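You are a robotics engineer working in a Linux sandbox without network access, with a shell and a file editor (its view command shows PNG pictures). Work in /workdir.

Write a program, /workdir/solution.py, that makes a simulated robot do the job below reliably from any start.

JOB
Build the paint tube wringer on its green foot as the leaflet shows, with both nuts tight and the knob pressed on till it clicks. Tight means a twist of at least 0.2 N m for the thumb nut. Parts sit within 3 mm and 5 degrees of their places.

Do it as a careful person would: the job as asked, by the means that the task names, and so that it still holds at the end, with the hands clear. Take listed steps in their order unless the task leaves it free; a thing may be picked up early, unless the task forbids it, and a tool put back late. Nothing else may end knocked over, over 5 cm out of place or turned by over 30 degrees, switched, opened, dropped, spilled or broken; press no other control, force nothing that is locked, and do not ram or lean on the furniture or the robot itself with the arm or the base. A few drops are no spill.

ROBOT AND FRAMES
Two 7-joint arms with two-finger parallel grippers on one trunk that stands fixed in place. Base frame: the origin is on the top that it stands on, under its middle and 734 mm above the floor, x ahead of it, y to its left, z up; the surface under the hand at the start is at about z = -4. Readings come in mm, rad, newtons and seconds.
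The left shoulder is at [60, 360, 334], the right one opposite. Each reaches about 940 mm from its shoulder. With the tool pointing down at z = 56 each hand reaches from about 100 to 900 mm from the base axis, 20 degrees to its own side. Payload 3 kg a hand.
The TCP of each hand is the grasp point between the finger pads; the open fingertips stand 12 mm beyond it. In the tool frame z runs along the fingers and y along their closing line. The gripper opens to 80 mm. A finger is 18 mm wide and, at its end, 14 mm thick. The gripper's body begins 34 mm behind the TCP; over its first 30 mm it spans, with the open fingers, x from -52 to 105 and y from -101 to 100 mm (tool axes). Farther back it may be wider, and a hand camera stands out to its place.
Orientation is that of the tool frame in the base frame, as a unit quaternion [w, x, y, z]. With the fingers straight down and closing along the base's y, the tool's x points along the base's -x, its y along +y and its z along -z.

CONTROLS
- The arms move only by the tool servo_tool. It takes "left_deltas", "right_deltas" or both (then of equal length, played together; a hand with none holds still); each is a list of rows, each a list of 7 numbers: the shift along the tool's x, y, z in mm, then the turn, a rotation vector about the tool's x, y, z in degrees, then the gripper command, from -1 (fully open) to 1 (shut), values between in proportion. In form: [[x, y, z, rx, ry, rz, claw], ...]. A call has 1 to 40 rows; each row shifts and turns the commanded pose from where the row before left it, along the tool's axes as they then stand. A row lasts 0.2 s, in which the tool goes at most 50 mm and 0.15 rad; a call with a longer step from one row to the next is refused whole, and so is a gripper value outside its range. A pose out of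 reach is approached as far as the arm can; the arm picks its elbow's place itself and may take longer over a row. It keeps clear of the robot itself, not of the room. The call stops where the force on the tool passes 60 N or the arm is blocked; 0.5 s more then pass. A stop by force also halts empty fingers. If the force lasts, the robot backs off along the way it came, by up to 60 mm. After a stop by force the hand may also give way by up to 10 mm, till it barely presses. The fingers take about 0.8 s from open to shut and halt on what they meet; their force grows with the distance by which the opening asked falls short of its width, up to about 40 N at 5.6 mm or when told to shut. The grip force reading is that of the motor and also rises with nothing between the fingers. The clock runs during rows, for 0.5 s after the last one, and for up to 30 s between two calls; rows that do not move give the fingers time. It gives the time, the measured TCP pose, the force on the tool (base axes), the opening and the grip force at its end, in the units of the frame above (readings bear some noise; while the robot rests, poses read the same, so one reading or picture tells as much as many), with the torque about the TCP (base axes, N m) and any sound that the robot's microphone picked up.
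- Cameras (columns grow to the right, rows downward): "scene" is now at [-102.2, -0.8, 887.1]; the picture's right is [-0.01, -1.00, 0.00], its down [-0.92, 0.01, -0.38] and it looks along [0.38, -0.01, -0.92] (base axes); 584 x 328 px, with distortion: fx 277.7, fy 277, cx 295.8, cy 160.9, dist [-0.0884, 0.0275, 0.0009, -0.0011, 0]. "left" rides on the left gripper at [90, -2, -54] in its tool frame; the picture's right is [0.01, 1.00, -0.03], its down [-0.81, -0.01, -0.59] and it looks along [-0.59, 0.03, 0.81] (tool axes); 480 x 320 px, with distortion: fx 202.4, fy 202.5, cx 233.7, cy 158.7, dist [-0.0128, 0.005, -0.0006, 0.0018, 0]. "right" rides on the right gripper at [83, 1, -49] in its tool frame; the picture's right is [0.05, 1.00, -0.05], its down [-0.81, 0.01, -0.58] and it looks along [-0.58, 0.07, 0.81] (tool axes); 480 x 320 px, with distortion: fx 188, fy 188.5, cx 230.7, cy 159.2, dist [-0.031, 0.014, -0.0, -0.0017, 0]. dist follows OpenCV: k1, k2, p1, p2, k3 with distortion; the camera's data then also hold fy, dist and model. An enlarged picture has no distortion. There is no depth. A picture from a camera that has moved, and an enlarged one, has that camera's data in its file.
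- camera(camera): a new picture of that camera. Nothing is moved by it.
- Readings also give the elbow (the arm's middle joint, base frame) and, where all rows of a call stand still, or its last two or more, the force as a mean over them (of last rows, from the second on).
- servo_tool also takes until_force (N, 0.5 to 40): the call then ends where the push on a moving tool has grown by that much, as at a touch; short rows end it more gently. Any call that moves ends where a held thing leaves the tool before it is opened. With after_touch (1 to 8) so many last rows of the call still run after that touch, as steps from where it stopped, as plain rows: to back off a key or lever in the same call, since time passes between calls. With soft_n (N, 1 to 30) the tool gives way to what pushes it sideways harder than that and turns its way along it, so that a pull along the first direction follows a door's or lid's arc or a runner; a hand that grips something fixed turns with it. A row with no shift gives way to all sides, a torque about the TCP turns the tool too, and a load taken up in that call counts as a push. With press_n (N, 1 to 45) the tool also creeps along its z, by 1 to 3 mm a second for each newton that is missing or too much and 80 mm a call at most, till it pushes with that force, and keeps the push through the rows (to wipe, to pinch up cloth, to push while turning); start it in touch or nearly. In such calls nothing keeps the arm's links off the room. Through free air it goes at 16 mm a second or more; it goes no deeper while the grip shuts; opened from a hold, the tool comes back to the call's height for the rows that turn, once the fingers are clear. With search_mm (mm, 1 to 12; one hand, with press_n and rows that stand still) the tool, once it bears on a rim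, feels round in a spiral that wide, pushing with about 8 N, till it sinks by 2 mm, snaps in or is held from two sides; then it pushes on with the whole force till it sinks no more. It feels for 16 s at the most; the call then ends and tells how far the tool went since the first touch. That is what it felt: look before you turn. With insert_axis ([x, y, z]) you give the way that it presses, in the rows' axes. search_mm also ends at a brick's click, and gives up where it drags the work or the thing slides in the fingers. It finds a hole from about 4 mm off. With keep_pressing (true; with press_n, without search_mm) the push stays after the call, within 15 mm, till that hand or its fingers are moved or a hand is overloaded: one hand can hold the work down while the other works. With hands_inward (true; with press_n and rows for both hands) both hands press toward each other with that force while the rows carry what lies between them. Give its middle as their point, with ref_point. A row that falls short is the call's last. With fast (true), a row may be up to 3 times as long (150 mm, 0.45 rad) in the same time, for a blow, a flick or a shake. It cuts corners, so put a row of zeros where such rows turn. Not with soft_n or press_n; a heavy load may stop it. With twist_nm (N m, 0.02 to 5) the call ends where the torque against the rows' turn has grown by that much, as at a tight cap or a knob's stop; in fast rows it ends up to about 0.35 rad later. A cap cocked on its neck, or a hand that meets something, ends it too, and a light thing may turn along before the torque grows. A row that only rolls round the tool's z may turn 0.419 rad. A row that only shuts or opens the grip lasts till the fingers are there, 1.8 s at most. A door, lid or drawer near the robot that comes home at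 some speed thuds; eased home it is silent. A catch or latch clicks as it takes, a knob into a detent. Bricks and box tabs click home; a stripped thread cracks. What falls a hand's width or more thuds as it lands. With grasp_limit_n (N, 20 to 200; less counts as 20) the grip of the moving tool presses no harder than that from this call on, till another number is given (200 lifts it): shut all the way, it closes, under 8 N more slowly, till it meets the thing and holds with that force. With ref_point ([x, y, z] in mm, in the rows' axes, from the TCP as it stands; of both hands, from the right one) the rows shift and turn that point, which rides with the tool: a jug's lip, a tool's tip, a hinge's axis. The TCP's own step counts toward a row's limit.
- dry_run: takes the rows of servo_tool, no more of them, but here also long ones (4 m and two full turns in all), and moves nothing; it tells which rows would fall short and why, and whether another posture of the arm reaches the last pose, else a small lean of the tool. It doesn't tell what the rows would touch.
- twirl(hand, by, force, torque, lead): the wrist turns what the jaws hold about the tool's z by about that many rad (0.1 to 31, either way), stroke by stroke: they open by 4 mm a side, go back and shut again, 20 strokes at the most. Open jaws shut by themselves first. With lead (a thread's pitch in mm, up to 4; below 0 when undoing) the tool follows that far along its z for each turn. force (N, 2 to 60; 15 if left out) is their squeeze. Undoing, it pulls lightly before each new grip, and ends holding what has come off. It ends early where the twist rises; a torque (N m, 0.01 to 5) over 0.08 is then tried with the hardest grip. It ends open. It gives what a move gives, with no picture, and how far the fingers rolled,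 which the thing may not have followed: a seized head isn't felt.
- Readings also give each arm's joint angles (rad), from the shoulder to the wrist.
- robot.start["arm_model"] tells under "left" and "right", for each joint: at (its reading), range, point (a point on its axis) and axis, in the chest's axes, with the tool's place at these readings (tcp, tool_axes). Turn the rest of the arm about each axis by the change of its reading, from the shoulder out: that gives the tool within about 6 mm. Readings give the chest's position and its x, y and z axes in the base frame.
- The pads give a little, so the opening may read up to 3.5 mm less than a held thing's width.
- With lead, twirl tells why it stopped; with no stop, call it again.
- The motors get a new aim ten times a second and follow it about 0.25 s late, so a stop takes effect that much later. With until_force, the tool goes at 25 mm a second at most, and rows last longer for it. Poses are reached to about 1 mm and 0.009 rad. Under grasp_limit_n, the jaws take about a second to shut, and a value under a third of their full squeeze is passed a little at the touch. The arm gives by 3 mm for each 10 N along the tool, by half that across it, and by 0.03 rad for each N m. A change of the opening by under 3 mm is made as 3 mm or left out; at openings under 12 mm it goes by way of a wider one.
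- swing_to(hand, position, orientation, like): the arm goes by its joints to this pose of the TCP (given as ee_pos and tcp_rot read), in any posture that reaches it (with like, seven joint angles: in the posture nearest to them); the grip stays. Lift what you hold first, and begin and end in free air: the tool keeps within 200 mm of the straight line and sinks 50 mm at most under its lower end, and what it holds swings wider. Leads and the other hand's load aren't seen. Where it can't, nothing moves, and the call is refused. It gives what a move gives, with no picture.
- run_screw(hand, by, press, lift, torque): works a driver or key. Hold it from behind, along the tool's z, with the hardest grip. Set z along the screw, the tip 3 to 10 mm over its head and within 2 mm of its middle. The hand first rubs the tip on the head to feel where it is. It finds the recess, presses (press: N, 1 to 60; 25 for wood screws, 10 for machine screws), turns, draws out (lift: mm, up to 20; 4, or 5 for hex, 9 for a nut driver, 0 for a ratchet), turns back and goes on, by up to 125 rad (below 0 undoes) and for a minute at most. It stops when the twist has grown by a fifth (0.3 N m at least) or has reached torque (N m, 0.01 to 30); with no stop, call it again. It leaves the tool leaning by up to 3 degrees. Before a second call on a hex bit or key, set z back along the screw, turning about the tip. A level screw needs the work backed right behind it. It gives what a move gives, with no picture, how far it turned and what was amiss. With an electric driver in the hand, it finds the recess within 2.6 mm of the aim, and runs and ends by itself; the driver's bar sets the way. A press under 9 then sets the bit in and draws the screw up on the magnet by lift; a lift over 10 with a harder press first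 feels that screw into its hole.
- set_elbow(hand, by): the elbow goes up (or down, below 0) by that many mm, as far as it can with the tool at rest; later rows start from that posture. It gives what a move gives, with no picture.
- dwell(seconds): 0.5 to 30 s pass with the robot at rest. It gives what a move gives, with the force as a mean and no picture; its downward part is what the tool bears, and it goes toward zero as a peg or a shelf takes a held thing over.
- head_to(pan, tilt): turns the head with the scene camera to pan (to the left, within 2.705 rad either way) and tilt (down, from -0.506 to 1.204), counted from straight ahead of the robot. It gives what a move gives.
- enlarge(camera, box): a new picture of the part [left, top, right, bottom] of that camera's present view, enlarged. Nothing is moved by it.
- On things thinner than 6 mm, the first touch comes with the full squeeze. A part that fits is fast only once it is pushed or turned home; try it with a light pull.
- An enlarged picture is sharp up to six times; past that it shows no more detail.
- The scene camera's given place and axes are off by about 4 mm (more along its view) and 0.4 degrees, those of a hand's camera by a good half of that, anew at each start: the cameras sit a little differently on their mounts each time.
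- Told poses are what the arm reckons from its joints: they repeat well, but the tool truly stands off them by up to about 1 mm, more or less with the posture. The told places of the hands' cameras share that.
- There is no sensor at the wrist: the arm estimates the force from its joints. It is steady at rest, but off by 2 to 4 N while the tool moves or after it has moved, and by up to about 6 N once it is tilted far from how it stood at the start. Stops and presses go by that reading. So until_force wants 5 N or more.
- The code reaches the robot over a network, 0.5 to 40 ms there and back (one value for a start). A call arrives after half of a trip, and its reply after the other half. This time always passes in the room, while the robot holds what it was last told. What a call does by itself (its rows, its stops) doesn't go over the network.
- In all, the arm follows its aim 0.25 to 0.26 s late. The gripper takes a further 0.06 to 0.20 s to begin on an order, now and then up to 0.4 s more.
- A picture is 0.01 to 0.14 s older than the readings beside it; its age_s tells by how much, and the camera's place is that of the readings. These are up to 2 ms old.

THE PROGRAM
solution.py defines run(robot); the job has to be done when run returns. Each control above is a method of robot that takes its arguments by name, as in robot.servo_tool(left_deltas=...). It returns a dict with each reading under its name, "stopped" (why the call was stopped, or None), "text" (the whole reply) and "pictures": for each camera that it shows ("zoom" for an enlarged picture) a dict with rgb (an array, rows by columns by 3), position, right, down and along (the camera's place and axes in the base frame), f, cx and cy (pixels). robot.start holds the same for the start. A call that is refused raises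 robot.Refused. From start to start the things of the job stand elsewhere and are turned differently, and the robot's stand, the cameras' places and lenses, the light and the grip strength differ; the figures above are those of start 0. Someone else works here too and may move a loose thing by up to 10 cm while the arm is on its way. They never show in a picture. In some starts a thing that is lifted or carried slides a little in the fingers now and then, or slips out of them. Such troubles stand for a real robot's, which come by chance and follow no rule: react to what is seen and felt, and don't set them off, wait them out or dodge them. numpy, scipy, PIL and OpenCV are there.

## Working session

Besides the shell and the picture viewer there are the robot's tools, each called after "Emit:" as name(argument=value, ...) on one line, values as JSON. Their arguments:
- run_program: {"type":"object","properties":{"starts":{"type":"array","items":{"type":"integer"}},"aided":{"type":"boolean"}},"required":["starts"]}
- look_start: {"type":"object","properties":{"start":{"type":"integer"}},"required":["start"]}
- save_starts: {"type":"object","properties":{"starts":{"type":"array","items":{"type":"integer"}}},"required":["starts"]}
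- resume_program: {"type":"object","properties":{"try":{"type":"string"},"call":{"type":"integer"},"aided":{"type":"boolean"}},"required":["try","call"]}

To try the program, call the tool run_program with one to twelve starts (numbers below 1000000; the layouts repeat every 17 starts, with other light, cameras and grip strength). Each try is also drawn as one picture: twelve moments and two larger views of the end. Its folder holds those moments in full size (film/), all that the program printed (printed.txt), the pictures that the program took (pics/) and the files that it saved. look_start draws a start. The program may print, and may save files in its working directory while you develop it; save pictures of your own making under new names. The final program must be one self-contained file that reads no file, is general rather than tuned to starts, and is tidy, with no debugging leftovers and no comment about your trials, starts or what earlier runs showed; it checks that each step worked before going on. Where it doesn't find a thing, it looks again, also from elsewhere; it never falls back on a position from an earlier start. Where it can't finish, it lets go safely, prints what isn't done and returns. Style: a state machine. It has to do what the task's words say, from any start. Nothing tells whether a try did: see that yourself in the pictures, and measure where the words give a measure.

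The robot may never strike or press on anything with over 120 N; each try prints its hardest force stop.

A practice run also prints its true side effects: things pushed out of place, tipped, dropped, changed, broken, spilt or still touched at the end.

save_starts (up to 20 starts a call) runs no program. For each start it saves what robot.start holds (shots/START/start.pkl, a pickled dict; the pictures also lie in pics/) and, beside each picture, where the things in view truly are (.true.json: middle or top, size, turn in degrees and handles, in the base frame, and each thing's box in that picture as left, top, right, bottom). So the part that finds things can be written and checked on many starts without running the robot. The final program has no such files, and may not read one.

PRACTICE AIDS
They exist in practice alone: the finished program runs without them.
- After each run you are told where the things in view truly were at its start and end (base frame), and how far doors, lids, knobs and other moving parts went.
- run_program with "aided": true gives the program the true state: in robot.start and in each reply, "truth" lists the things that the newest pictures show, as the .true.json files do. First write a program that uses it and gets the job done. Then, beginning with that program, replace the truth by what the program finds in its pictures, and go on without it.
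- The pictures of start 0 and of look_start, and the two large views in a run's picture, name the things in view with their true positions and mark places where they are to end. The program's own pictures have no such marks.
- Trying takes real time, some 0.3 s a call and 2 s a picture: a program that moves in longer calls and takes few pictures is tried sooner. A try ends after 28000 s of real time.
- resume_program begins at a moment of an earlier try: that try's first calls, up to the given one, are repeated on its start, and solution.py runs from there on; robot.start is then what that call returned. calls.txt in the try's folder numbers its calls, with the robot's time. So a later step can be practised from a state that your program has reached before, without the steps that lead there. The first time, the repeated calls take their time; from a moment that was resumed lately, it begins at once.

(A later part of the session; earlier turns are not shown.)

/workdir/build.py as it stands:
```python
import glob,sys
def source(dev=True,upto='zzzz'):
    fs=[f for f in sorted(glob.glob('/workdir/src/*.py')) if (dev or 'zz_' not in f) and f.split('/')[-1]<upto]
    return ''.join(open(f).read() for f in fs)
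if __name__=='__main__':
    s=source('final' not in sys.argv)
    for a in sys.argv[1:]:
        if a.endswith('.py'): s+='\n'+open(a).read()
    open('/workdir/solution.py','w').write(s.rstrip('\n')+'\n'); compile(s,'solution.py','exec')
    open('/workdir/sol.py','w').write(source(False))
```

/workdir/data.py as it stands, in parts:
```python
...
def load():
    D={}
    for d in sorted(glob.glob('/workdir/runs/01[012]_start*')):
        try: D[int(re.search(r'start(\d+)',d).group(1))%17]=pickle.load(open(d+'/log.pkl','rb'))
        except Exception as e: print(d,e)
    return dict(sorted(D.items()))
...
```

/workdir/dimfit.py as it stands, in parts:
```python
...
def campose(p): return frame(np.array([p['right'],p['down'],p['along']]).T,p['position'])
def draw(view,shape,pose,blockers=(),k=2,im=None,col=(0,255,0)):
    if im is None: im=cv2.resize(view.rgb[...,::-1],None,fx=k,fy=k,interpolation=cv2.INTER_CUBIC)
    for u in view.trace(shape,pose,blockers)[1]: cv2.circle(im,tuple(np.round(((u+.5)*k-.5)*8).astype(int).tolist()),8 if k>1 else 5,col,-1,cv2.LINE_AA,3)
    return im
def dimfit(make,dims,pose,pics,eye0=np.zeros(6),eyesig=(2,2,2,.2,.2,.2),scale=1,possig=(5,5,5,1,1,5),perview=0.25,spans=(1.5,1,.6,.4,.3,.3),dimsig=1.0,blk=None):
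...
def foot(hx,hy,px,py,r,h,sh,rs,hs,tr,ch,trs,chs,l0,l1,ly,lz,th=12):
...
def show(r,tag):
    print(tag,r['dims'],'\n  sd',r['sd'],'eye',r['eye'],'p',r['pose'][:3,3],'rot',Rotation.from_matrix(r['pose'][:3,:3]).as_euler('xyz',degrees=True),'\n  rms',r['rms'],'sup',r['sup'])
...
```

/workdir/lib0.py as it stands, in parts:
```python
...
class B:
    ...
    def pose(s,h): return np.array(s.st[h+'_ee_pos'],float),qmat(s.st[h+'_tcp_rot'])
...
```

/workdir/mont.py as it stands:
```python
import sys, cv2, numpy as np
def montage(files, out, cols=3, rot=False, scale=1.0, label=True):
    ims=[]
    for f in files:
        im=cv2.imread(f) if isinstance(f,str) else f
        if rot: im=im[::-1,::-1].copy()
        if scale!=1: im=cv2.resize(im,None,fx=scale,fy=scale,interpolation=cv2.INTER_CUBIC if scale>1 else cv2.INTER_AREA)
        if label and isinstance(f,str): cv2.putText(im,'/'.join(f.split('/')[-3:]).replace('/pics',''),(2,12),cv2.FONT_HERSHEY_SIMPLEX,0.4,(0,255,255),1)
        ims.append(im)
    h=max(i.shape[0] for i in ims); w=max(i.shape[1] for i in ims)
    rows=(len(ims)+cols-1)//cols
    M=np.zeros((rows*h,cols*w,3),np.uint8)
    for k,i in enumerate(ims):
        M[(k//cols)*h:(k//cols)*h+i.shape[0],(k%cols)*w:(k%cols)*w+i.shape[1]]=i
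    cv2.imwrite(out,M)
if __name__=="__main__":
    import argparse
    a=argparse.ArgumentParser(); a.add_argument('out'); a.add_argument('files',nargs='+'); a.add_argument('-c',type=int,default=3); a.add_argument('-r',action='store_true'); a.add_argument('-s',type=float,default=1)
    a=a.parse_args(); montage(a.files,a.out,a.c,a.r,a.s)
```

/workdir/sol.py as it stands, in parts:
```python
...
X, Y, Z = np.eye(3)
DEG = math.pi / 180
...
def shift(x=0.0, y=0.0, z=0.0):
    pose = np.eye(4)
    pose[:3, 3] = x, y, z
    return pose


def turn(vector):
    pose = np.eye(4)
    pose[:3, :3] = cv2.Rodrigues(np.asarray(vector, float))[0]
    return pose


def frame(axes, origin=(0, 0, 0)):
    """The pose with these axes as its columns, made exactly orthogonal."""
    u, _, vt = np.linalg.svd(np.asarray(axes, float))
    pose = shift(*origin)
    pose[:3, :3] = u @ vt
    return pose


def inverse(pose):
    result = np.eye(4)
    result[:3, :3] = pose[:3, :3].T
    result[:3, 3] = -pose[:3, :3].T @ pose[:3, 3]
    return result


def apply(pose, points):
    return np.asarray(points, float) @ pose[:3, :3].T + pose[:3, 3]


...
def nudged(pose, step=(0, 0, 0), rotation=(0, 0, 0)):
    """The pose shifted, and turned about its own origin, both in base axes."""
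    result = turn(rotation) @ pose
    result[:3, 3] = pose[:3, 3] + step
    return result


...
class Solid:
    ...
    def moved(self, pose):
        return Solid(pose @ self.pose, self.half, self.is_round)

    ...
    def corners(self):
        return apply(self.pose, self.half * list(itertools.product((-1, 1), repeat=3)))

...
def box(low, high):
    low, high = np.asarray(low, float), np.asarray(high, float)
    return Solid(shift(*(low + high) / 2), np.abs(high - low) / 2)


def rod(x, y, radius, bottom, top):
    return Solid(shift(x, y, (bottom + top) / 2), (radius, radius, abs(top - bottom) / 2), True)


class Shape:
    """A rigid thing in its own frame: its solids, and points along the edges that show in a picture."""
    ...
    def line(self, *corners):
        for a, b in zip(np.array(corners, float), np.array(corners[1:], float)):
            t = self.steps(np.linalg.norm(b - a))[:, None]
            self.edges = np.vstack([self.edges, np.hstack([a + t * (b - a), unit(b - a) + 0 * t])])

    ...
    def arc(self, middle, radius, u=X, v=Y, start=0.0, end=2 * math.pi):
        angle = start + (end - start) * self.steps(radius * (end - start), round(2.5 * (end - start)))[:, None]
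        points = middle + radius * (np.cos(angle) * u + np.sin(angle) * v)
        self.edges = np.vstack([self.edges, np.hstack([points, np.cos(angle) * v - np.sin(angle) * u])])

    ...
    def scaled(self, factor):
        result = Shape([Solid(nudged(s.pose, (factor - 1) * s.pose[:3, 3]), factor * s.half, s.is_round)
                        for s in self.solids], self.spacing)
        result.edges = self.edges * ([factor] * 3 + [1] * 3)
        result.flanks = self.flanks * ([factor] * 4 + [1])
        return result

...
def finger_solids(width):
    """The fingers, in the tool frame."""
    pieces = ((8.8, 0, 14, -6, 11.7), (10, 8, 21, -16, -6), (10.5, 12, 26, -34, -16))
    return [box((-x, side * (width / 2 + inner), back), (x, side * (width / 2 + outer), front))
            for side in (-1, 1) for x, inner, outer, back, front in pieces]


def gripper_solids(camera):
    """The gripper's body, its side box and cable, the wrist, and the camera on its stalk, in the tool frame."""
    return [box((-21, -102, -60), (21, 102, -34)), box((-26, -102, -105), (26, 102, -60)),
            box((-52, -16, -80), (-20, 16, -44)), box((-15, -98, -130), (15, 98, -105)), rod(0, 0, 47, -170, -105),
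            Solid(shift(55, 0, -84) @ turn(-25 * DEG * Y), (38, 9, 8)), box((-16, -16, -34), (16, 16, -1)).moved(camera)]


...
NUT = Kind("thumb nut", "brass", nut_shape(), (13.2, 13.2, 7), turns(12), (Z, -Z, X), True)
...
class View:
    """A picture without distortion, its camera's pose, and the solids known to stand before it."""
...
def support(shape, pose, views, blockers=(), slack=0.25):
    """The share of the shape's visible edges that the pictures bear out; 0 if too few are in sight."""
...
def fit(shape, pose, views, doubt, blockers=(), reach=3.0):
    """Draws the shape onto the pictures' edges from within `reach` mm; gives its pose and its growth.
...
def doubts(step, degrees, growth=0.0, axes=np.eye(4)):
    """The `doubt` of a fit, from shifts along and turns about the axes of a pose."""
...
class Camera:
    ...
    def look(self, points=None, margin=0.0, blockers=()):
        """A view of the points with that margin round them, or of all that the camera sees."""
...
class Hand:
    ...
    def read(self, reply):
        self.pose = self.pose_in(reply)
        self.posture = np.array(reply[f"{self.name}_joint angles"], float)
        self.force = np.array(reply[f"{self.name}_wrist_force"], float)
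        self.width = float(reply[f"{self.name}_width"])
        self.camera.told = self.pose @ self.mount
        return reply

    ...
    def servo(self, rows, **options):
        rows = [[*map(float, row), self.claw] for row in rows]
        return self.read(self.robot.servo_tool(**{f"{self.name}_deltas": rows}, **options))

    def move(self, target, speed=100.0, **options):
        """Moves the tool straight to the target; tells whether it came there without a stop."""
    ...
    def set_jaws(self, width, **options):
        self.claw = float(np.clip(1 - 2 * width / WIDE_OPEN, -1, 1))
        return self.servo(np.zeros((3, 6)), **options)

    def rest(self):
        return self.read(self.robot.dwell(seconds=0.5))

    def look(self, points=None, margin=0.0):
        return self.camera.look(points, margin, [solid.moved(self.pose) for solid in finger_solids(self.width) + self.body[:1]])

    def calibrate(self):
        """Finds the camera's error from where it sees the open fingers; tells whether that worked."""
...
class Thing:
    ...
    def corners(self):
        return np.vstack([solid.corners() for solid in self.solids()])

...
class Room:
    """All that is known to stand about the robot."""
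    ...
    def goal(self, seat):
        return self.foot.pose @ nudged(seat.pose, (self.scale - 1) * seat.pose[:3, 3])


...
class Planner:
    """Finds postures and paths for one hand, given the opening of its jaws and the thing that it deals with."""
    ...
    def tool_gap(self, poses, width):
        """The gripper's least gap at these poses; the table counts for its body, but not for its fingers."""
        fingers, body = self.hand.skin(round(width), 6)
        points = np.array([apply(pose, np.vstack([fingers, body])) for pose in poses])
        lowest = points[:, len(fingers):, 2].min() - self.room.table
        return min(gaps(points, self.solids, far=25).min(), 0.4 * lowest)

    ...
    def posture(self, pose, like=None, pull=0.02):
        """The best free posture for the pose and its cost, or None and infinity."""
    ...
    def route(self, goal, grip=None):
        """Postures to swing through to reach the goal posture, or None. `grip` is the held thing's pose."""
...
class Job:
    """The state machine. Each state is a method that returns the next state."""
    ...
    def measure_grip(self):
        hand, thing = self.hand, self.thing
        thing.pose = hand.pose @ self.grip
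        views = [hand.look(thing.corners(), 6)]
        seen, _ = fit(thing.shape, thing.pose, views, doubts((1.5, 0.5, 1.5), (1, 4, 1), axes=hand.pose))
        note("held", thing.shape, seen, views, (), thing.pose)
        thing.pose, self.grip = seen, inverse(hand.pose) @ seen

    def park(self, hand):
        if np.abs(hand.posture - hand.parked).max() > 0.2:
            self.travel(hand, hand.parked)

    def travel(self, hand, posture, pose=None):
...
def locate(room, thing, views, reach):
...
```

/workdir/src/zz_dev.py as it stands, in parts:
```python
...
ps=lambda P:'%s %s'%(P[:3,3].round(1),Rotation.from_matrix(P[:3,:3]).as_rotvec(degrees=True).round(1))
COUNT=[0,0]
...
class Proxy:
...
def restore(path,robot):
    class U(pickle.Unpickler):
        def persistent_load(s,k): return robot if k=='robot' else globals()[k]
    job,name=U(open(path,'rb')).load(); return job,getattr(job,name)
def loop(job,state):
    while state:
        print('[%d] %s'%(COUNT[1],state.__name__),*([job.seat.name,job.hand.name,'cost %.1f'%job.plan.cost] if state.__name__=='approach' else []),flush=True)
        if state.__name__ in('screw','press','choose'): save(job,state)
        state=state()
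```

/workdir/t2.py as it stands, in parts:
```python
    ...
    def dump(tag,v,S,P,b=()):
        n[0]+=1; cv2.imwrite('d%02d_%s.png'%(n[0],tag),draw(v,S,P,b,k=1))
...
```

```bash
cd /workdir; cat runs/023_start0/printed.txt; cat /tmp/plan.txt
```

```text
none
none
none
none
right 0 180 30 r=160 meet the robot's body tool-stand 30 arm-stand 95 arm-other 99 armgap 40 [ 1.41  0.56 -0.97  2.95  1.07  0.76 -0.71]
right 0 0 -15 r=190 meet the robot's body tool-stand 82 arm-stand 99 arm-other 99 armgap 40 [ 0.67  0.66 -0.86  2.74 -2.   -0.5  -1.29]
none
none
right 50 180 30 r=164 meet the robot's body tool-stand 34 arm-stand 53 arm-other 99 armgap 40 [-0.49  0.52  0.94  2.95 -1.02  0.72  0.68]
left 60 0 -15 r=140 meet the robot's body tool-stand 20 arm-stand 47 arm-other 53 armgap 40 [ 1.2   0.7   0.23  2.1   0.14  0.16 -0.86]
none
none
none
0 6s 3s l0/0:3.7[12] r0/0:4.3[32] l15/21:5.2[12] r0/0:2.2[12] l0/0:2.2[12] l0/0:0.7[12] r0/0:2.7[22] r0/0:5.9[12] l0/0:0.4[22] l0/0:3.8[12] l15/15:4.4[12] r15/15:4.7[12]
1 8s 3s r0/0:4.6[11] l0/0:3.1[22] l0/0:3.1[12] l0/0:2.0[22] l0/0:2.8[12] l0/15:1.1[12] r0/0:1.9[22] l0/0:1.1[22] l0/0:0.6[22] l15/15:4.3[22] r15/15:5.2[12] r15/21:6.6[11]
2 12s 4s r0/0:6.1[11] l15/15:7.1[12] r15/33:6.2[12] r15/15:2.9[11] r30/30:7.5[13] r0/0:2.1[12] r15/15:3.1[11] FAIL(top block [ 196. -456.]) r15/15:2.7[12] r0/0:5.5[11] l30/30:7.8[12] r15/15:2.5[11]
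3 9s 2s l0/0:3.9[12] l0/0:5.3[12] FAIL(drive roller [ 389.78 -133.42]) r15/15:5.8[11] l15/15:4.9[22] l0/15:1.3[22] r0/0:2.7[11] l15/15:2.4[12] r0/0:2.5[11] r0/0:5.5[11] r15/15:5.3[12] r15/21:4.9[11]
4 5s 2s l0/0:4.0[12] r0/0:5.3[22] r0/0:3.0[12] l0/0:2.4[11] l0/0:2.3[12] l0/15:1.3[12] l0/0:0.5[11] FAIL(top block [363.   6.]) l0/0:0.4[12] l0/0:3.9[11] l15/15:5.4[12] l15/21:3.6[11]
5 7s 4s r0/0:3.2[21] r15/15:4.2[22] r15/21:4.9[22] l0/0:3.3[13] r0/0:2.9[22] r0/15:1.2[21] l0/0:0.9[21] r0/0:1.3[22] l0/0:0.4[22] l0/0:3.9[22] l15/15:4.9[12] r15/15:4.3[11]
6 8s 3s r15/15:4.6[12] l0/0:4.7[12] l0/0:4.5[12] l15/15:3.9[22] l0/0:2.8[22] l0/15:1.3[12] r0/0:1.2[12] r15/15:3.5[12] l0/0:0.5[22] l0/0:4.3[22] r15/15:3.9[12] r33/30:4.8[11]
```

```bash
cd /workdir; sleep 60; grep -o "^[0-9]* \|FAIL([^)]*)" /tmp/plan.txt | tr '\n' ' '; cat > t7.py <<'E'
def short(h,r):
    o='right' if h.name=='left' else 'left'
    print('\n'.join(l for l in r['text'].split('\n') if not l.startswith((o,'chest','head',h.name+'_elbow',h.name+'_tcp',h.name+'_mean','time',h.name+'_joint',h.name+'_ee',h.name+'_grip',h.name+' joints'))))
def screw(job):
    R=job.room; h=job.hand; rb=job.robot
    s=R.scale; tgt=job.target
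    nut=lambda:(h.pose@job.grip)[:3,3]-tgt[:3,3]
    end=tgt@inverse(job.grip)
    h.move(nudged(end,(16*s+3)*Z),30)
    h.move(nudged(end,2*Z),8,until_force=6); print('touch',nut(),h.force)
    if nut()[2]>10:
        r=h.servo(np.zeros((2,6)),press_n=5,search_mm=3,insert_axis=(-Z@h.pose[:3,:3]).tolist()); short(h,r); print('searched',nut())
    if nut()[2]>8: return None
    h.aim=h.pose
    h.set_jaws(36); h.move(nudged(h.aim,30*Z),60); job.grip=None
    t=job.thing; t.pose=nudged(tgt,4*Z); locate(R,t,[h.look(t.corners(),8)],0)
    T=frame(np.transpose([np.cross(h.pose[:3,1],-Z),h.pose[:3,1],-Z]),tgt[:3,3]+(4+6.8)*Z)
    h.move(nudged(T,30*Z)); h.move(T,20,until_force=8)
    for i in range(4):
        r=h.read(rb.twirl(hand=h.name,by=31,lead=1.0,force=15,torque=0.35)); short(h,r); print(h.pose[:3,3]-T[:3,3]); h.look(h.pose[:3,3],40)
        if r['stopped']: break
    h.aim=h.pose; job.grip=None
    h.move(nudged(h.aim,45*Z),60)
    return job.check
Job.screw=screw
def run(robot):
    rb=Proxy(robot); job,state=restore('/workdir/runs/020_start0/job244.pkl',rb); COUNT[1]=244
    for h in job.hands: h.body=gripper_solids(h.mount)
    job.room.stand=Room(job.hands).stand
    for h in job.hands: job.park(h); h.set_jaws(80); print(h.calibrate())
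    loop(job,state)
E
python3 build.py t7.py
```

```text
0  1  2  FAIL(top block [ 196. -456.]) 3  FAIL(drive roller [ 389.78 -133.42]) 4  FAIL(top block [363.   6.]) 5  6  7  8  9  10  11  12  13  FAIL(top block [281. 229.]) 14  15  FAIL(top block [421. 109.]) 16  
```

Emit:
resume_program(try="020_start0", call=244, aided=true)

```text
start 0: the program ran to its end; ended at 496 s after 47 calls; force stops 0; side effects: wr knob is still touched; picture: runs/024_start0/film.png
truly, at the start (base frame, mm): brass saddle middle [399.0, -136.0, 11.0], turned -42.0 degrees; brass saddle middle [80.0, 152.0, 11.0], turned 47.0 degrees; spacer block middle [303.0, 283.0, 11.0], turned 25.0 degrees; spacer block middle [251.0, -183.0, 11.0], turned -107.0 degrees; top block middle [287.0, 101.0, 6.0], turned 166.0 degrees; top block middle [422.0, -2.0, 6.0], turned 58.0 degrees; drive roller middle [386.0, 268.0, 17.0], turned 153.0 degrees; top roller middle [449.0, 251.0, 17.0], turned -27.0 degrees; bridge plate middle [432.0, -255.0, 18.0], turned -89.0 degrees; thumb nut middle [127.0, -212.0, 3.0], turned -162.0 degrees; thumb nut middle [270.0, -281.0, 3.0], turned -48.0 degrees; winding knob middle [401.0, -366.0, 24.0], turned 29.0 degrees; leaflet middle [616.0, 30.0, 129.0], turned -91.0 degrees; roller board middle [419.0, 266.0, 2.0], turned -117.0 degrees; bridge board middle [402.0, -292.0, 5.0], turned -89.0 degrees
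truly, at the end (base frame, mm): brass saddle middle [339.0, -38.0, 22.0], turned 86.0 degrees; brass saddle middle [347.0, 60.0, 22.0], turned -95.0 degrees; spacer block middle [339.0, -38.0, 50.0], turned 86.0 degrees; spacer block middle [347.0, 60.0, 50.0], turned -95.0 degrees; top block middle [348.0, 60.0, 74.0], turned 85.0 degrees; top block middle [339.0, -38.0, 74.0], turned 85.0 degrees; drive roller middle [342.0, -1.0, 36.0], turned -5.0 degrees; top roller middle [343.0, 10.0, 64.0], turned -5.0 degrees; bridge plate middle [344.0, 11.0, 87.0], turned -95.0 degrees; thumb nut middle [127.0, -212.0, 3.0], turned -162.0 degrees; thumb nut middle [353.0, -39.0, 98.0], turned 174.0 degrees; winding knob middle [333.0, -104.0, 37.0], turned -14.0 degrees; bridge board middle [402.0, -292.0, 5.0], turned -89.0 degrees; leaflet middle [616.0, 30.0, 129.0], turned -91.0 degrees; roller board middle [421.0, 265.0, 2.0], turned -117.0 degrees; steel cup middle [315.0, 528.0, 11.0], turned -86.0 degrees
True
True
[251] choose
[251] approach left thumb nut left cost 4.4
[253] grasp
   001 part d [-0.3  0.3 -0. ] [ -0.2   0.1 -13.9] sup ['0.97']
   002 part d [1.2 0.4 1. ] [ 0.1 -0.4 -0.8] sup ['0.79', '0.83']
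[260] carry
   003 held d [-0.  -0.1  0.2] [-0.   0.1 -0. ] sup ['0.01']
[262] align
   004 held d [ 0.1 -0.  -0.1] [0.  0.1 0. ] sup ['0.01']
   005 foot d [ 0.6 -0.2  0.1] [-0.  0. -0.] sup ['0.79', '0.79']
[265] screw
touch [ 0.32 -0.23  2.12] [-0.9 -0.5  1.3]
   006 part d [0.6 0.4 2.2] [ 0.   0.1 -0.5] sup ['0.08']
   STOP twirl it turns too hard, or the strokes slip, at about 0.21 N m
left_wrist_force: [-1.6, -1.8, 0.3]
left_moment: [0.08, -0.2, -0.07]
left_width: 12.1
fingers rolled: 0.768
strokes: 4
stopped: it turns too hard, or the strokes slip, at about 0.21 N m
[-0.84  0.36 -0.27]
[275] check
   007 part d [-0.2  0.1  0.5] [-0.  -0.  -0.2] sup ['0.15']
[276] choose
[276] approach knob right cost 3.7
[279] grasp
   008 part d [-0.1  0.5 -2.8] [-0.3 -0.2  6.5] sup ['0.71']
   009 part d [ 0.  -0.3  2.3] [-0.5 -0.4 -0.3] sup ['0.61', '0.56']
[286] carry
   010 held d [ 0.1 -0.3 -0.7] [0.6 0.4 0.2] sup ['0.60']
[288] align
   011 held d [-0.1 -0.4 -0.1] [-0.2  0.   0. ] sup ['0.60']
   012 foot d [-0.2 -0.8  0.4] [-0.  0.  0.] sup ['0.97', '1.00']
[291] press
```

```bash
cd /workdir/runs/024_start0; python3 ../../mont.py /tmp/l.png d002_part1.jpg d008_part0.jpg d009_part1.jpg d011_held0.jpg d012_foot0.jpg d012_foot1.jpg -c 3 -s 1.3
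```

```text
(no output)
```

View /tmp/l.png

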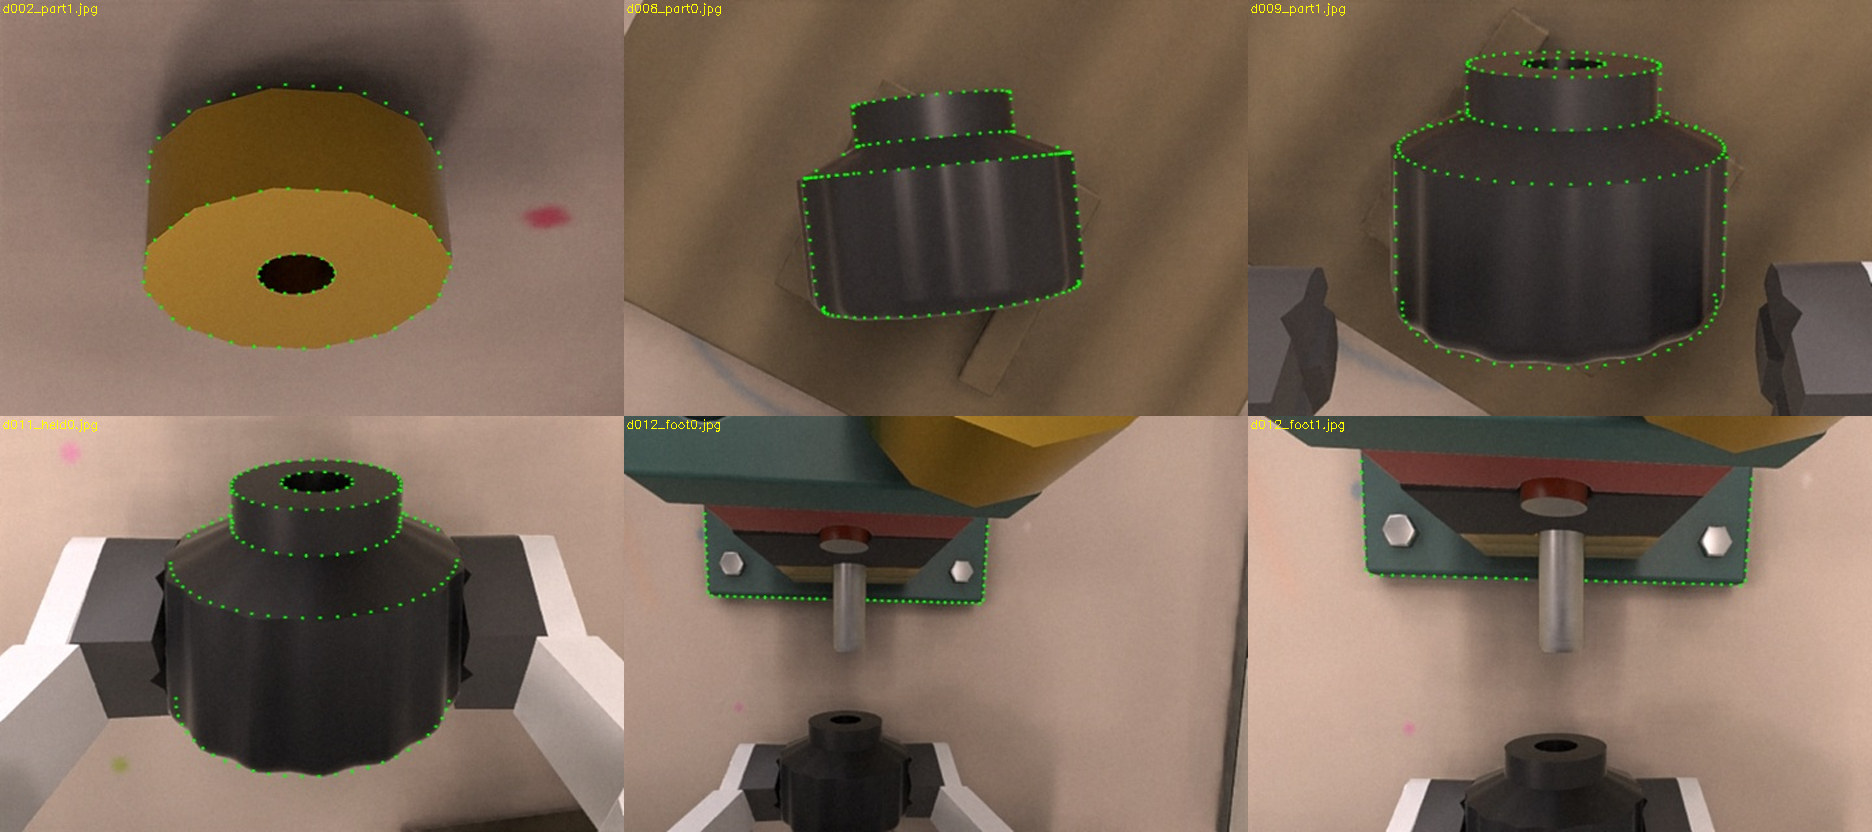

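```bash
cd /workdir; cat > t9.py <<'E'
def short(h,r):
    o='right' if h.name=='left' else 'left'
    print('|'.join(l for l in r['text'].split('\n') if not l.startswith((o,'chest','head',h.name+'_elbow',h.name+'_tcp',h.name+'_mean','time',h.name+'_joint',h.name+'_ee',h.name+'_grip',h.name+' joints','stopped'))))
def run(robot):
    rb=Proxy(robot); job,state=restore('/workdir/runs/024_start0/job291.pkl',rb); COUNT[1]=291
    R=job.room; h=job.hand; s=R.scale; tgt=job.target; F=R.foot.pose[:3,:3]; way=F@job.seat.way
    at=lambda:((h.pose@job.grip)[:3,3]-tgt[:3,3])@F
    end=tgt@inverse(job.grip); print(ps(job.grip),h.width)
    h.move(nudged(end,(20*s+3)*way),30); h.look(h.pose[:3,3],40)
    h.move(nudged(end,-3*way),8,until_force=8); print('touch',at(),h.force@F); h.look(h.pose[:3,3],40)
    ax=(-way@h.pose[:3,:3]).tolist()
    if -at()[1]>16:
        r=h.servo(np.zeros((2,6)),press_n=8,search_mm=3,insert_axis=ax); short(h,r); print('searched',at())
    for f in (10,15,20,25,30,36,44):
        r=h.servo(np.zeros((8,6)),press_n=f,insert_axis=ax); short(h,r); print(f,at()); h.look(h.pose[:3,3],40)
    print([k for k in r if 'left' not in k])
    job.measure_grip(); print(at())
E
python3 build.py t9.py
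```

```text
(no output)
```

Emit:
resume_program(try="024_start0", call=291, aided=true)

```text
start 0: the program ran to its end; ended at 561 s after 20 calls; force stops 0; side effects: wr knob is still touched; picture: runs/025_start0/film.png
truly, at the start (base frame, mm): brass saddle middle [399.0, -136.0, 11.0], turned -42.0 degrees; brass saddle middle [80.0, 152.0, 11.0], turned 47.0 degrees; spacer block middle [303.0, 283.0, 11.0], turned 25.0 degrees; spacer block middle [251.0, -183.0, 11.0], turned -107.0 degrees; top block middle [287.0, 101.0, 6.0], turned 166.0 degrees; top block middle [422.0, -2.0, 6.0], turned 58.0 degrees; drive roller middle [386.0, 268.0, 17.0], turned 153.0 degrees; top roller middle [449.0, 251.0, 17.0], turned -27.0 degrees; bridge plate middle [432.0, -255.0, 18.0], turned -89.0 degrees; thumb nut middle [127.0, -212.0, 3.0], turned -162.0 degrees; thumb nut middle [270.0, -281.0, 3.0], turned -48.0 degrees; winding knob middle [401.0, -366.0, 24.0], turned 29.0 degrees; leaflet middle [616.0, 30.0, 129.0], turned -91.0 degrees; roller board middle [419.0, 266.0, 2.0], turned -117.0 degrees; bridge board middle [402.0, -292.0, 5.0], turned -89.0 degrees
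truly, at the end (base frame, mm): brass saddle middle [339.0, -38.0, 22.0], turned 86.0 degrees; brass saddle middle [347.0, 60.0, 22.0], turned -95.0 degrees; spacer block middle [339.0, -38.0, 50.0], turned 86.0 degrees; spacer block middle [348.0, 60.0, 50.0], turned -95.0 degrees; top block middle [348.0, 60.0, 74.0], turned 85.0 degrees; top block middle [339.0, -38.0, 74.0], turned 85.0 degrees; drive roller middle [342.0, 1.0, 36.0], turned -5.0 degrees; top roller middle [343.0, 10.0, 64.0], turned -5.0 degrees; bridge plate middle [344.0, 11.0, 87.0], turned -95.0 degrees; thumb nut middle [127.0, -212.0, 3.0], turned -162.0 degrees; thumb nut middle [353.0, -39.0, 98.0], turned 174.0 degrees; winding knob middle [336.0, -64.0, 36.0], turned -6.0 degrees; bridge board middle [403.0, -292.0, 5.0], turned -89.0 degrees; leaflet middle [616.0, 30.0, 129.0], turned -91.0 degrees; roller board middle [421.0, 265.0, 2.0], turned -117.0 degrees; steel cup middle [315.0, 528.0, 11.0], turned -86.0 degrees
[3.2 0.1 6. ] [-0.  60.7 -0.1] 37.8
   STOP servo_tool stopped in row 6 (right hand): the force on the tool changed by as much as was asked; the commanded pose now lies on the row's line, as far along as the tool got
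touch [  0.32 -17.36  -0.01] [ 1.08 -0.91  0.1 ]
   STOP servo_tool stopped in row 2 (right hand): it sank and bears again, or is held from two sides; the commanded pose is now the measured one
    heard: snap
right_wrist_force: [0.8, -1.9, 0.0]|right_moment: [0.01, 0.06, -0.11]|right_width: 38.0|the right tool went since the first touch: [1.0, 16.8, -1.6]|heard: snap
searched [ 0.13 -0.32 -1.52]
right_wrist_force: [0.4, -9.0, 0.8]|right_moment: [0.11, 0.06, -0.06]|right_width: 38.0
10 [ 0.11 -0.22 -1.63]
right_wrist_force: [0.1, -15.8, 1.3]|right_moment: [0.16, 0.05, -0.02]|right_width: 38.0
15 [ 0.11 -0.22 -1.53]
right_wrist_force: [-0.6, -20.4, 2.2]|right_moment: [0.2, 0.01, 0.01]|right_width: 38.0
20 [ 0.11 -0.13 -1.75]
right_wrist_force: [-2.8, -25.0, 2.6]|right_moment: [0.22, 0.01, 0.05]|right_width: 38.0
25 [ 0.2  -0.13 -2.06]
right_wrist_force: [-2.5, -31.2, 2.3]|right_moment: [0.05, -0.07, 0.16]|right_width: 37.8
30 [ 0.2  -0.06 -1.9 ]
right_wrist_force: [-2.4, -35.3, 1.7]|right_moment: [-0.1, 0.04, 0.2]|right_width: 37.8
36 [ 0.1  -0.08 -1.91]
right_wrist_force: [-3.0, -43.8, 2.5]|right_moment: [-0.14, 0.06, 0.2]|right_width: 37.8
44 [ 0.2   0.11 -2.05]
['stopped', 'text', 'time_s', 'right_ee_pos', 'right_tcp_rot', 'right_wrist_force', 'right_mean force', 'right_moment', 'right_width', 'right_gripper_force', 'right_joint angles', 'right_elbow', "right joints allow a turn about the tool's z of", 'chest position', 'chest axes', 'head pan, tilt', 'truth', 'pictures']
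   001 held d [ 0.1  0.9 -0.2] [-3.3  0.3 -0.1] sup ['0.03']
[ 0.22  0.99 -2.21]
```

```bash
cd /workdir
cat > t9.py <<'E'
def run(robot):
    rb=Proxy(robot); job,state=restore('/workdir/runs/024_start0/job291.pkl',rb); COUNT[1]=311
    R=job.room; h=job.hand; s=R.scale; tgt=job.target; F=R.foot.pose; way=F[:3,:3]@job.seat.way
    h.rest(); h.aim=h.pose; h.set_jaws(50); h.move(nudged(h.aim,45*way),50); job.grip=None; job.thing.pose=R.goal(job.seat); job.thing.seat=job.seat
    h.move(nudged(h.aim,120*Z)); h.set_jaws(80); out={}
    def shot(tag,p,c,m):
        P=Planner(R,h); q,_=P.posture(p,pull=0.3)
        if q is None or P.tool_gap([p],80)<12 or not P.route(q): return
        try: job.travel(h,q,p)
        except robot.Refused: return
        h.rest(); v=h.look(c,m); T=v.pose
        out.setdefault(tag,[]).append(dict(rgb=v.rgb,f=v.f,cx=v.centre[0],cy=v.centre[1],position=T[:3,3],right=T[:3,0],down=T[:3,1],along=T[:3,2],tool=h.pose))
        return True
    c=apply(F,s*np.array([15,-51.5,95]))
    for az in range(0,360,45):
        for z in (32,70):
            p=shift(*c+z*Z)@turn(az*DEG*Z)@turn(math.pi*X)
            if shot('nut',p,c,22): shot('plate',p,apply(F,s*np.array([0,0,88])),70)
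    c=tgt[:3,3]
    for az,z,lean,back in ((-90,110,0,0),(-130,110,0,0),(-50,110,0,0),(180,110,0,0),(0,110,0,0),(-90,50,0,50),(-130,50,0,60),(-50,50,0,60),(90,70,30,-50),(90,110,20,-50)):
        shot('knob',shift(*c+z*Z)@turn(az*DEG*Z)@shift(x=back)@turn(math.pi*X)@turn(lean*DEG*Y),c,32)
    print({k:len(v) for k,v in out.items()}); pickle.dump((out,F,s),open('log.pkl','wb'))
E
python3 build.py t9.py
```

```text
(no output)
```

Emit:
resume_program(try="025_start0", call=311, aided=true)

```text
start 0: the program ran to its end; ended at 696 s after 137 calls; force stops 0; side effects: none; picture: runs/026_start0/film.png
truly, at the start (base frame, mm): brass saddle middle [399.0, -136.0, 11.0], turned -42.0 degrees; brass saddle middle [80.0, 152.0, 11.0], turned 47.0 degrees; spacer block middle [303.0, 283.0, 11.0], turned 25.0 degrees; spacer block middle [251.0, -183.0, 11.0], turned -107.0 degrees; top block middle [287.0, 101.0, 6.0], turned 166.0 degrees; top block middle [422.0, -2.0, 6.0], turned 58.0 degrees; drive roller middle [386.0, 268.0, 17.0], turned 153.0 degrees; top roller middle [449.0, 251.0, 17.0], turned -27.0 degrees; bridge plate middle [432.0, -255.0, 18.0], turned -89.0 degrees; thumb nut middle [127.0, -212.0, 3.0], turned -162.0 degrees; thumb nut middle [270.0, -281.0, 3.0], turned -48.0 degrees; winding knob middle [401.0, -366.0, 24.0], turned 29.0 degrees; leaflet middle [616.0, 30.0, 129.0], turned -91.0 degrees; roller board middle [419.0, 266.0, 2.0], turned -117.0 degrees; bridge board middle [402.0, -292.0, 5.0], turned -89.0 degrees
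truly, at the end (base frame, mm): brass saddle middle [339.0, -38.0, 22.0], turned 86.0 degrees; drive roller middle [342.0, 1.0, 36.0], turned -5.0 degrees; top roller middle [343.0, 10.0, 64.0], turned -5.0 degrees; bridge plate middle [344.0, 11.0, 87.0], turned -95.0 degrees; thumb nut middle [127.0, -212.0, 3.0], turned -162.0 degrees; thumb nut middle [353.0, -39.0, 98.0], turned 174.0 degrees; winding knob middle [336.0, -64.0, 36.0], turned -5.0 degrees; bridge board middle [403.0, -292.0, 5.0], turned -89.0 degrees; leaflet middle [616.0, 30.0, 129.0], turned -91.0 degrees; roller board middle [421.0, 265.0, 2.0], turned -117.0 degrees; steel cup middle [315.0, 528.0, 11.0], turned -86.0 degrees; steel cup middle [351.0, 643.0, 11.0], turned -60.0 degrees
{'nut': 16, 'plate': 16, 'knob': 10}
```

```bash
cd /workdir; cat > /tmp/g.py <<'E'
from dimfit import *
out,F,s=pickle.load(open('runs/026_start0/log.pkl','rb'))
bl=lambda ps:[[x.moved(p['tool']) for x in finger_solids(80)] for p in ps]
def nut2(r,top,low,b):
    S=Shape([rod(0,0,r*.966,low,top)],1.5)
    for z in (low,top): S.line(*[(r*math.cos(a),r*math.sin(a),z) for a in np.arange(15,376,30)*DEG])
    S.arc((0,0,top),b); return S
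P=F@shift(*s*np.array([15,-51.5,95])); ps_=out['nut']; V=[View(p,campose(p)) for p in ps_[:4]]
sh=NUT.shape.scaled(s)
P=max([fit(sh,P@turn(a*DEG*Z),V,doubts(2,(.3,.3,5)))[0] for a in range(0,30,6)],key=lambda p:support(sh,p,V))
r=dimfit(lambda r,low,b:nut2(r,7,low,b),dict(r=13.5,low=-3.3,b=3.3),P,ps_,scale=s,blk=bl(ps_),perview=.15); show(r,'nut'); print(apply(inverse(F),r['pose'][:3,3])/s); print(r['per'].T)
ims=[draw(v,r['shape'],r['pose'],k=1) for v in r['views'][:4]]
ps_=out['plate']; b=[x+sh.at(r['pose']) for x in bl(ps_)]
r=dimfit(plate,dict(hx=23.85,hy=61.85,h=3.85,px=15,py=51.5,r=4.6),F@shift(z=84*s),ps_,scale=s,blk=b,perview=.15); show(r,'plate'); print(apply(inverse(F),r['pose'][:3,3])/s)
ims+=[draw(v,r['shape'],r['pose'],k=1) for v in r['views'][:4]]
ps_=out['knob']; b=[x+[box((-24,-62,0),(24,62,100)).moved(F)] for x in bl(ps_)]
r=dimfit(knob,dict(r=20.5,z1=5,z2=9,rh=12,h=15,b=5.1,rb=19.8),F@shift(0,-79*s,30*s)@turn(-X*math.pi/2),ps_,scale=s,blk=b,perview=.15,eyesig=(.2,.2,.3,.1,.1,.1)); show(r,'knob'); print(apply(inverse(F),r['pose'][:3,3])/s)
ims+=[draw(v,r['shape'],r['pose'],k=1) for v in r['views'][2:]]
cv2.imwrite('/tmp/l.png',np.vstack([np.hstack(ims[i:i+4]) for i in (0,4,8,12)]))
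E
python3 - < /tmp/g.py
```

```text
nut {'r': 13.56, 'low': -3.08, 'b': 3.35} 
  sd [0.04 0.04 0.02] eye [ 0.05 -0.46 -0.21 -0.13 -0.02 -0.03] p [352.84 -38.96  97.72] rot [ 0.09 -0.01  9.31] 
  rms [0.03 0.03 0.04 0.04 0.04 0.05 0.04 0.04 0.04 0.04 0.04 0.03 0.03 0.03 0.04 0.04] sup [0.93, 0.96, 0.96, 0.91, 0.94, 0.88, 0.94, 0.94, 0.89, 0.94, 0.91, 0.94, 0.84, 0.97, 0.96, 0.97]
[ 14.94 -51.65  95.08]
[[-0.08 -0.08  0.1   0.    0.   -0.15  0.06  0.02  0.03 -0.04 -0.05 -0.07  0.01 -0.09  0.22  0.12]
 [ 0.14 -0.21 -0.11 -0.09  0.02  0.08  0.02 -0.05 -0.01 -0.02  0.11 -0.02  0.03 -0.1   0.02  0.17]
 [ 0.05  0.05  0.03  0.05  0.04  0.1   0.07  0.04  0.09 -0.03 -0.03 -0.06 -0.01 -0.13 -0.24 -0.03]]
plate {'hx': 23.83, 'hy': 61.99, 'h': 3.98, 'px': 15.1, 'py': 51.68, 'r': 4.8} 
  sd [0.07 0.17 0.04 0.06 0.14 0.03] eye [ 0.31 -0.64 -0.28 -0.19 -0.08 -0.08] p [343.56  11.39  86.93] rot [ 0.03 -0.15 -5.07] 
  rms [0.12 0.11 0.15 0.11 0.12 0.14 0.16 0.22 0.16 0.14 0.16 0.18 0.15 0.16 0.14 0.15] sup [0.91, 0.91, 0.84, 0.95, 0.96, 0.85, 0.89, 0.74, 0.79, 0.85, 0.83, 0.75, 0.9, 0.85, 0.91, 0.91]
[ 0.45  0.45 83.69]
knob {'r': 20.74, 'z1': 4.95, 'z2': 8.84, 'rh': 11.67, 'h': 14.8, 'b': 5.1, 'rb': 19.18} 
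  sd [0.03 0.57 0.57 0.06 0.57 1.   0.05] eye [ 0.06 -0.06  0.16 -0.01 -0.05 -0.04] p [336.49 -64.13  35.97] rot [-89.72  -0.    -5.  ] 
  rms [0.13 0.12 0.12 0.08 0.08 0.14 0.14 0.13 0.07 0.07] sup [0.62, 0.56, 0.6, 0.85, 0.83, 0.44, 0.54, 0.53, 0.81, 0.77]
[  0.1  -79.67  29.86]
```

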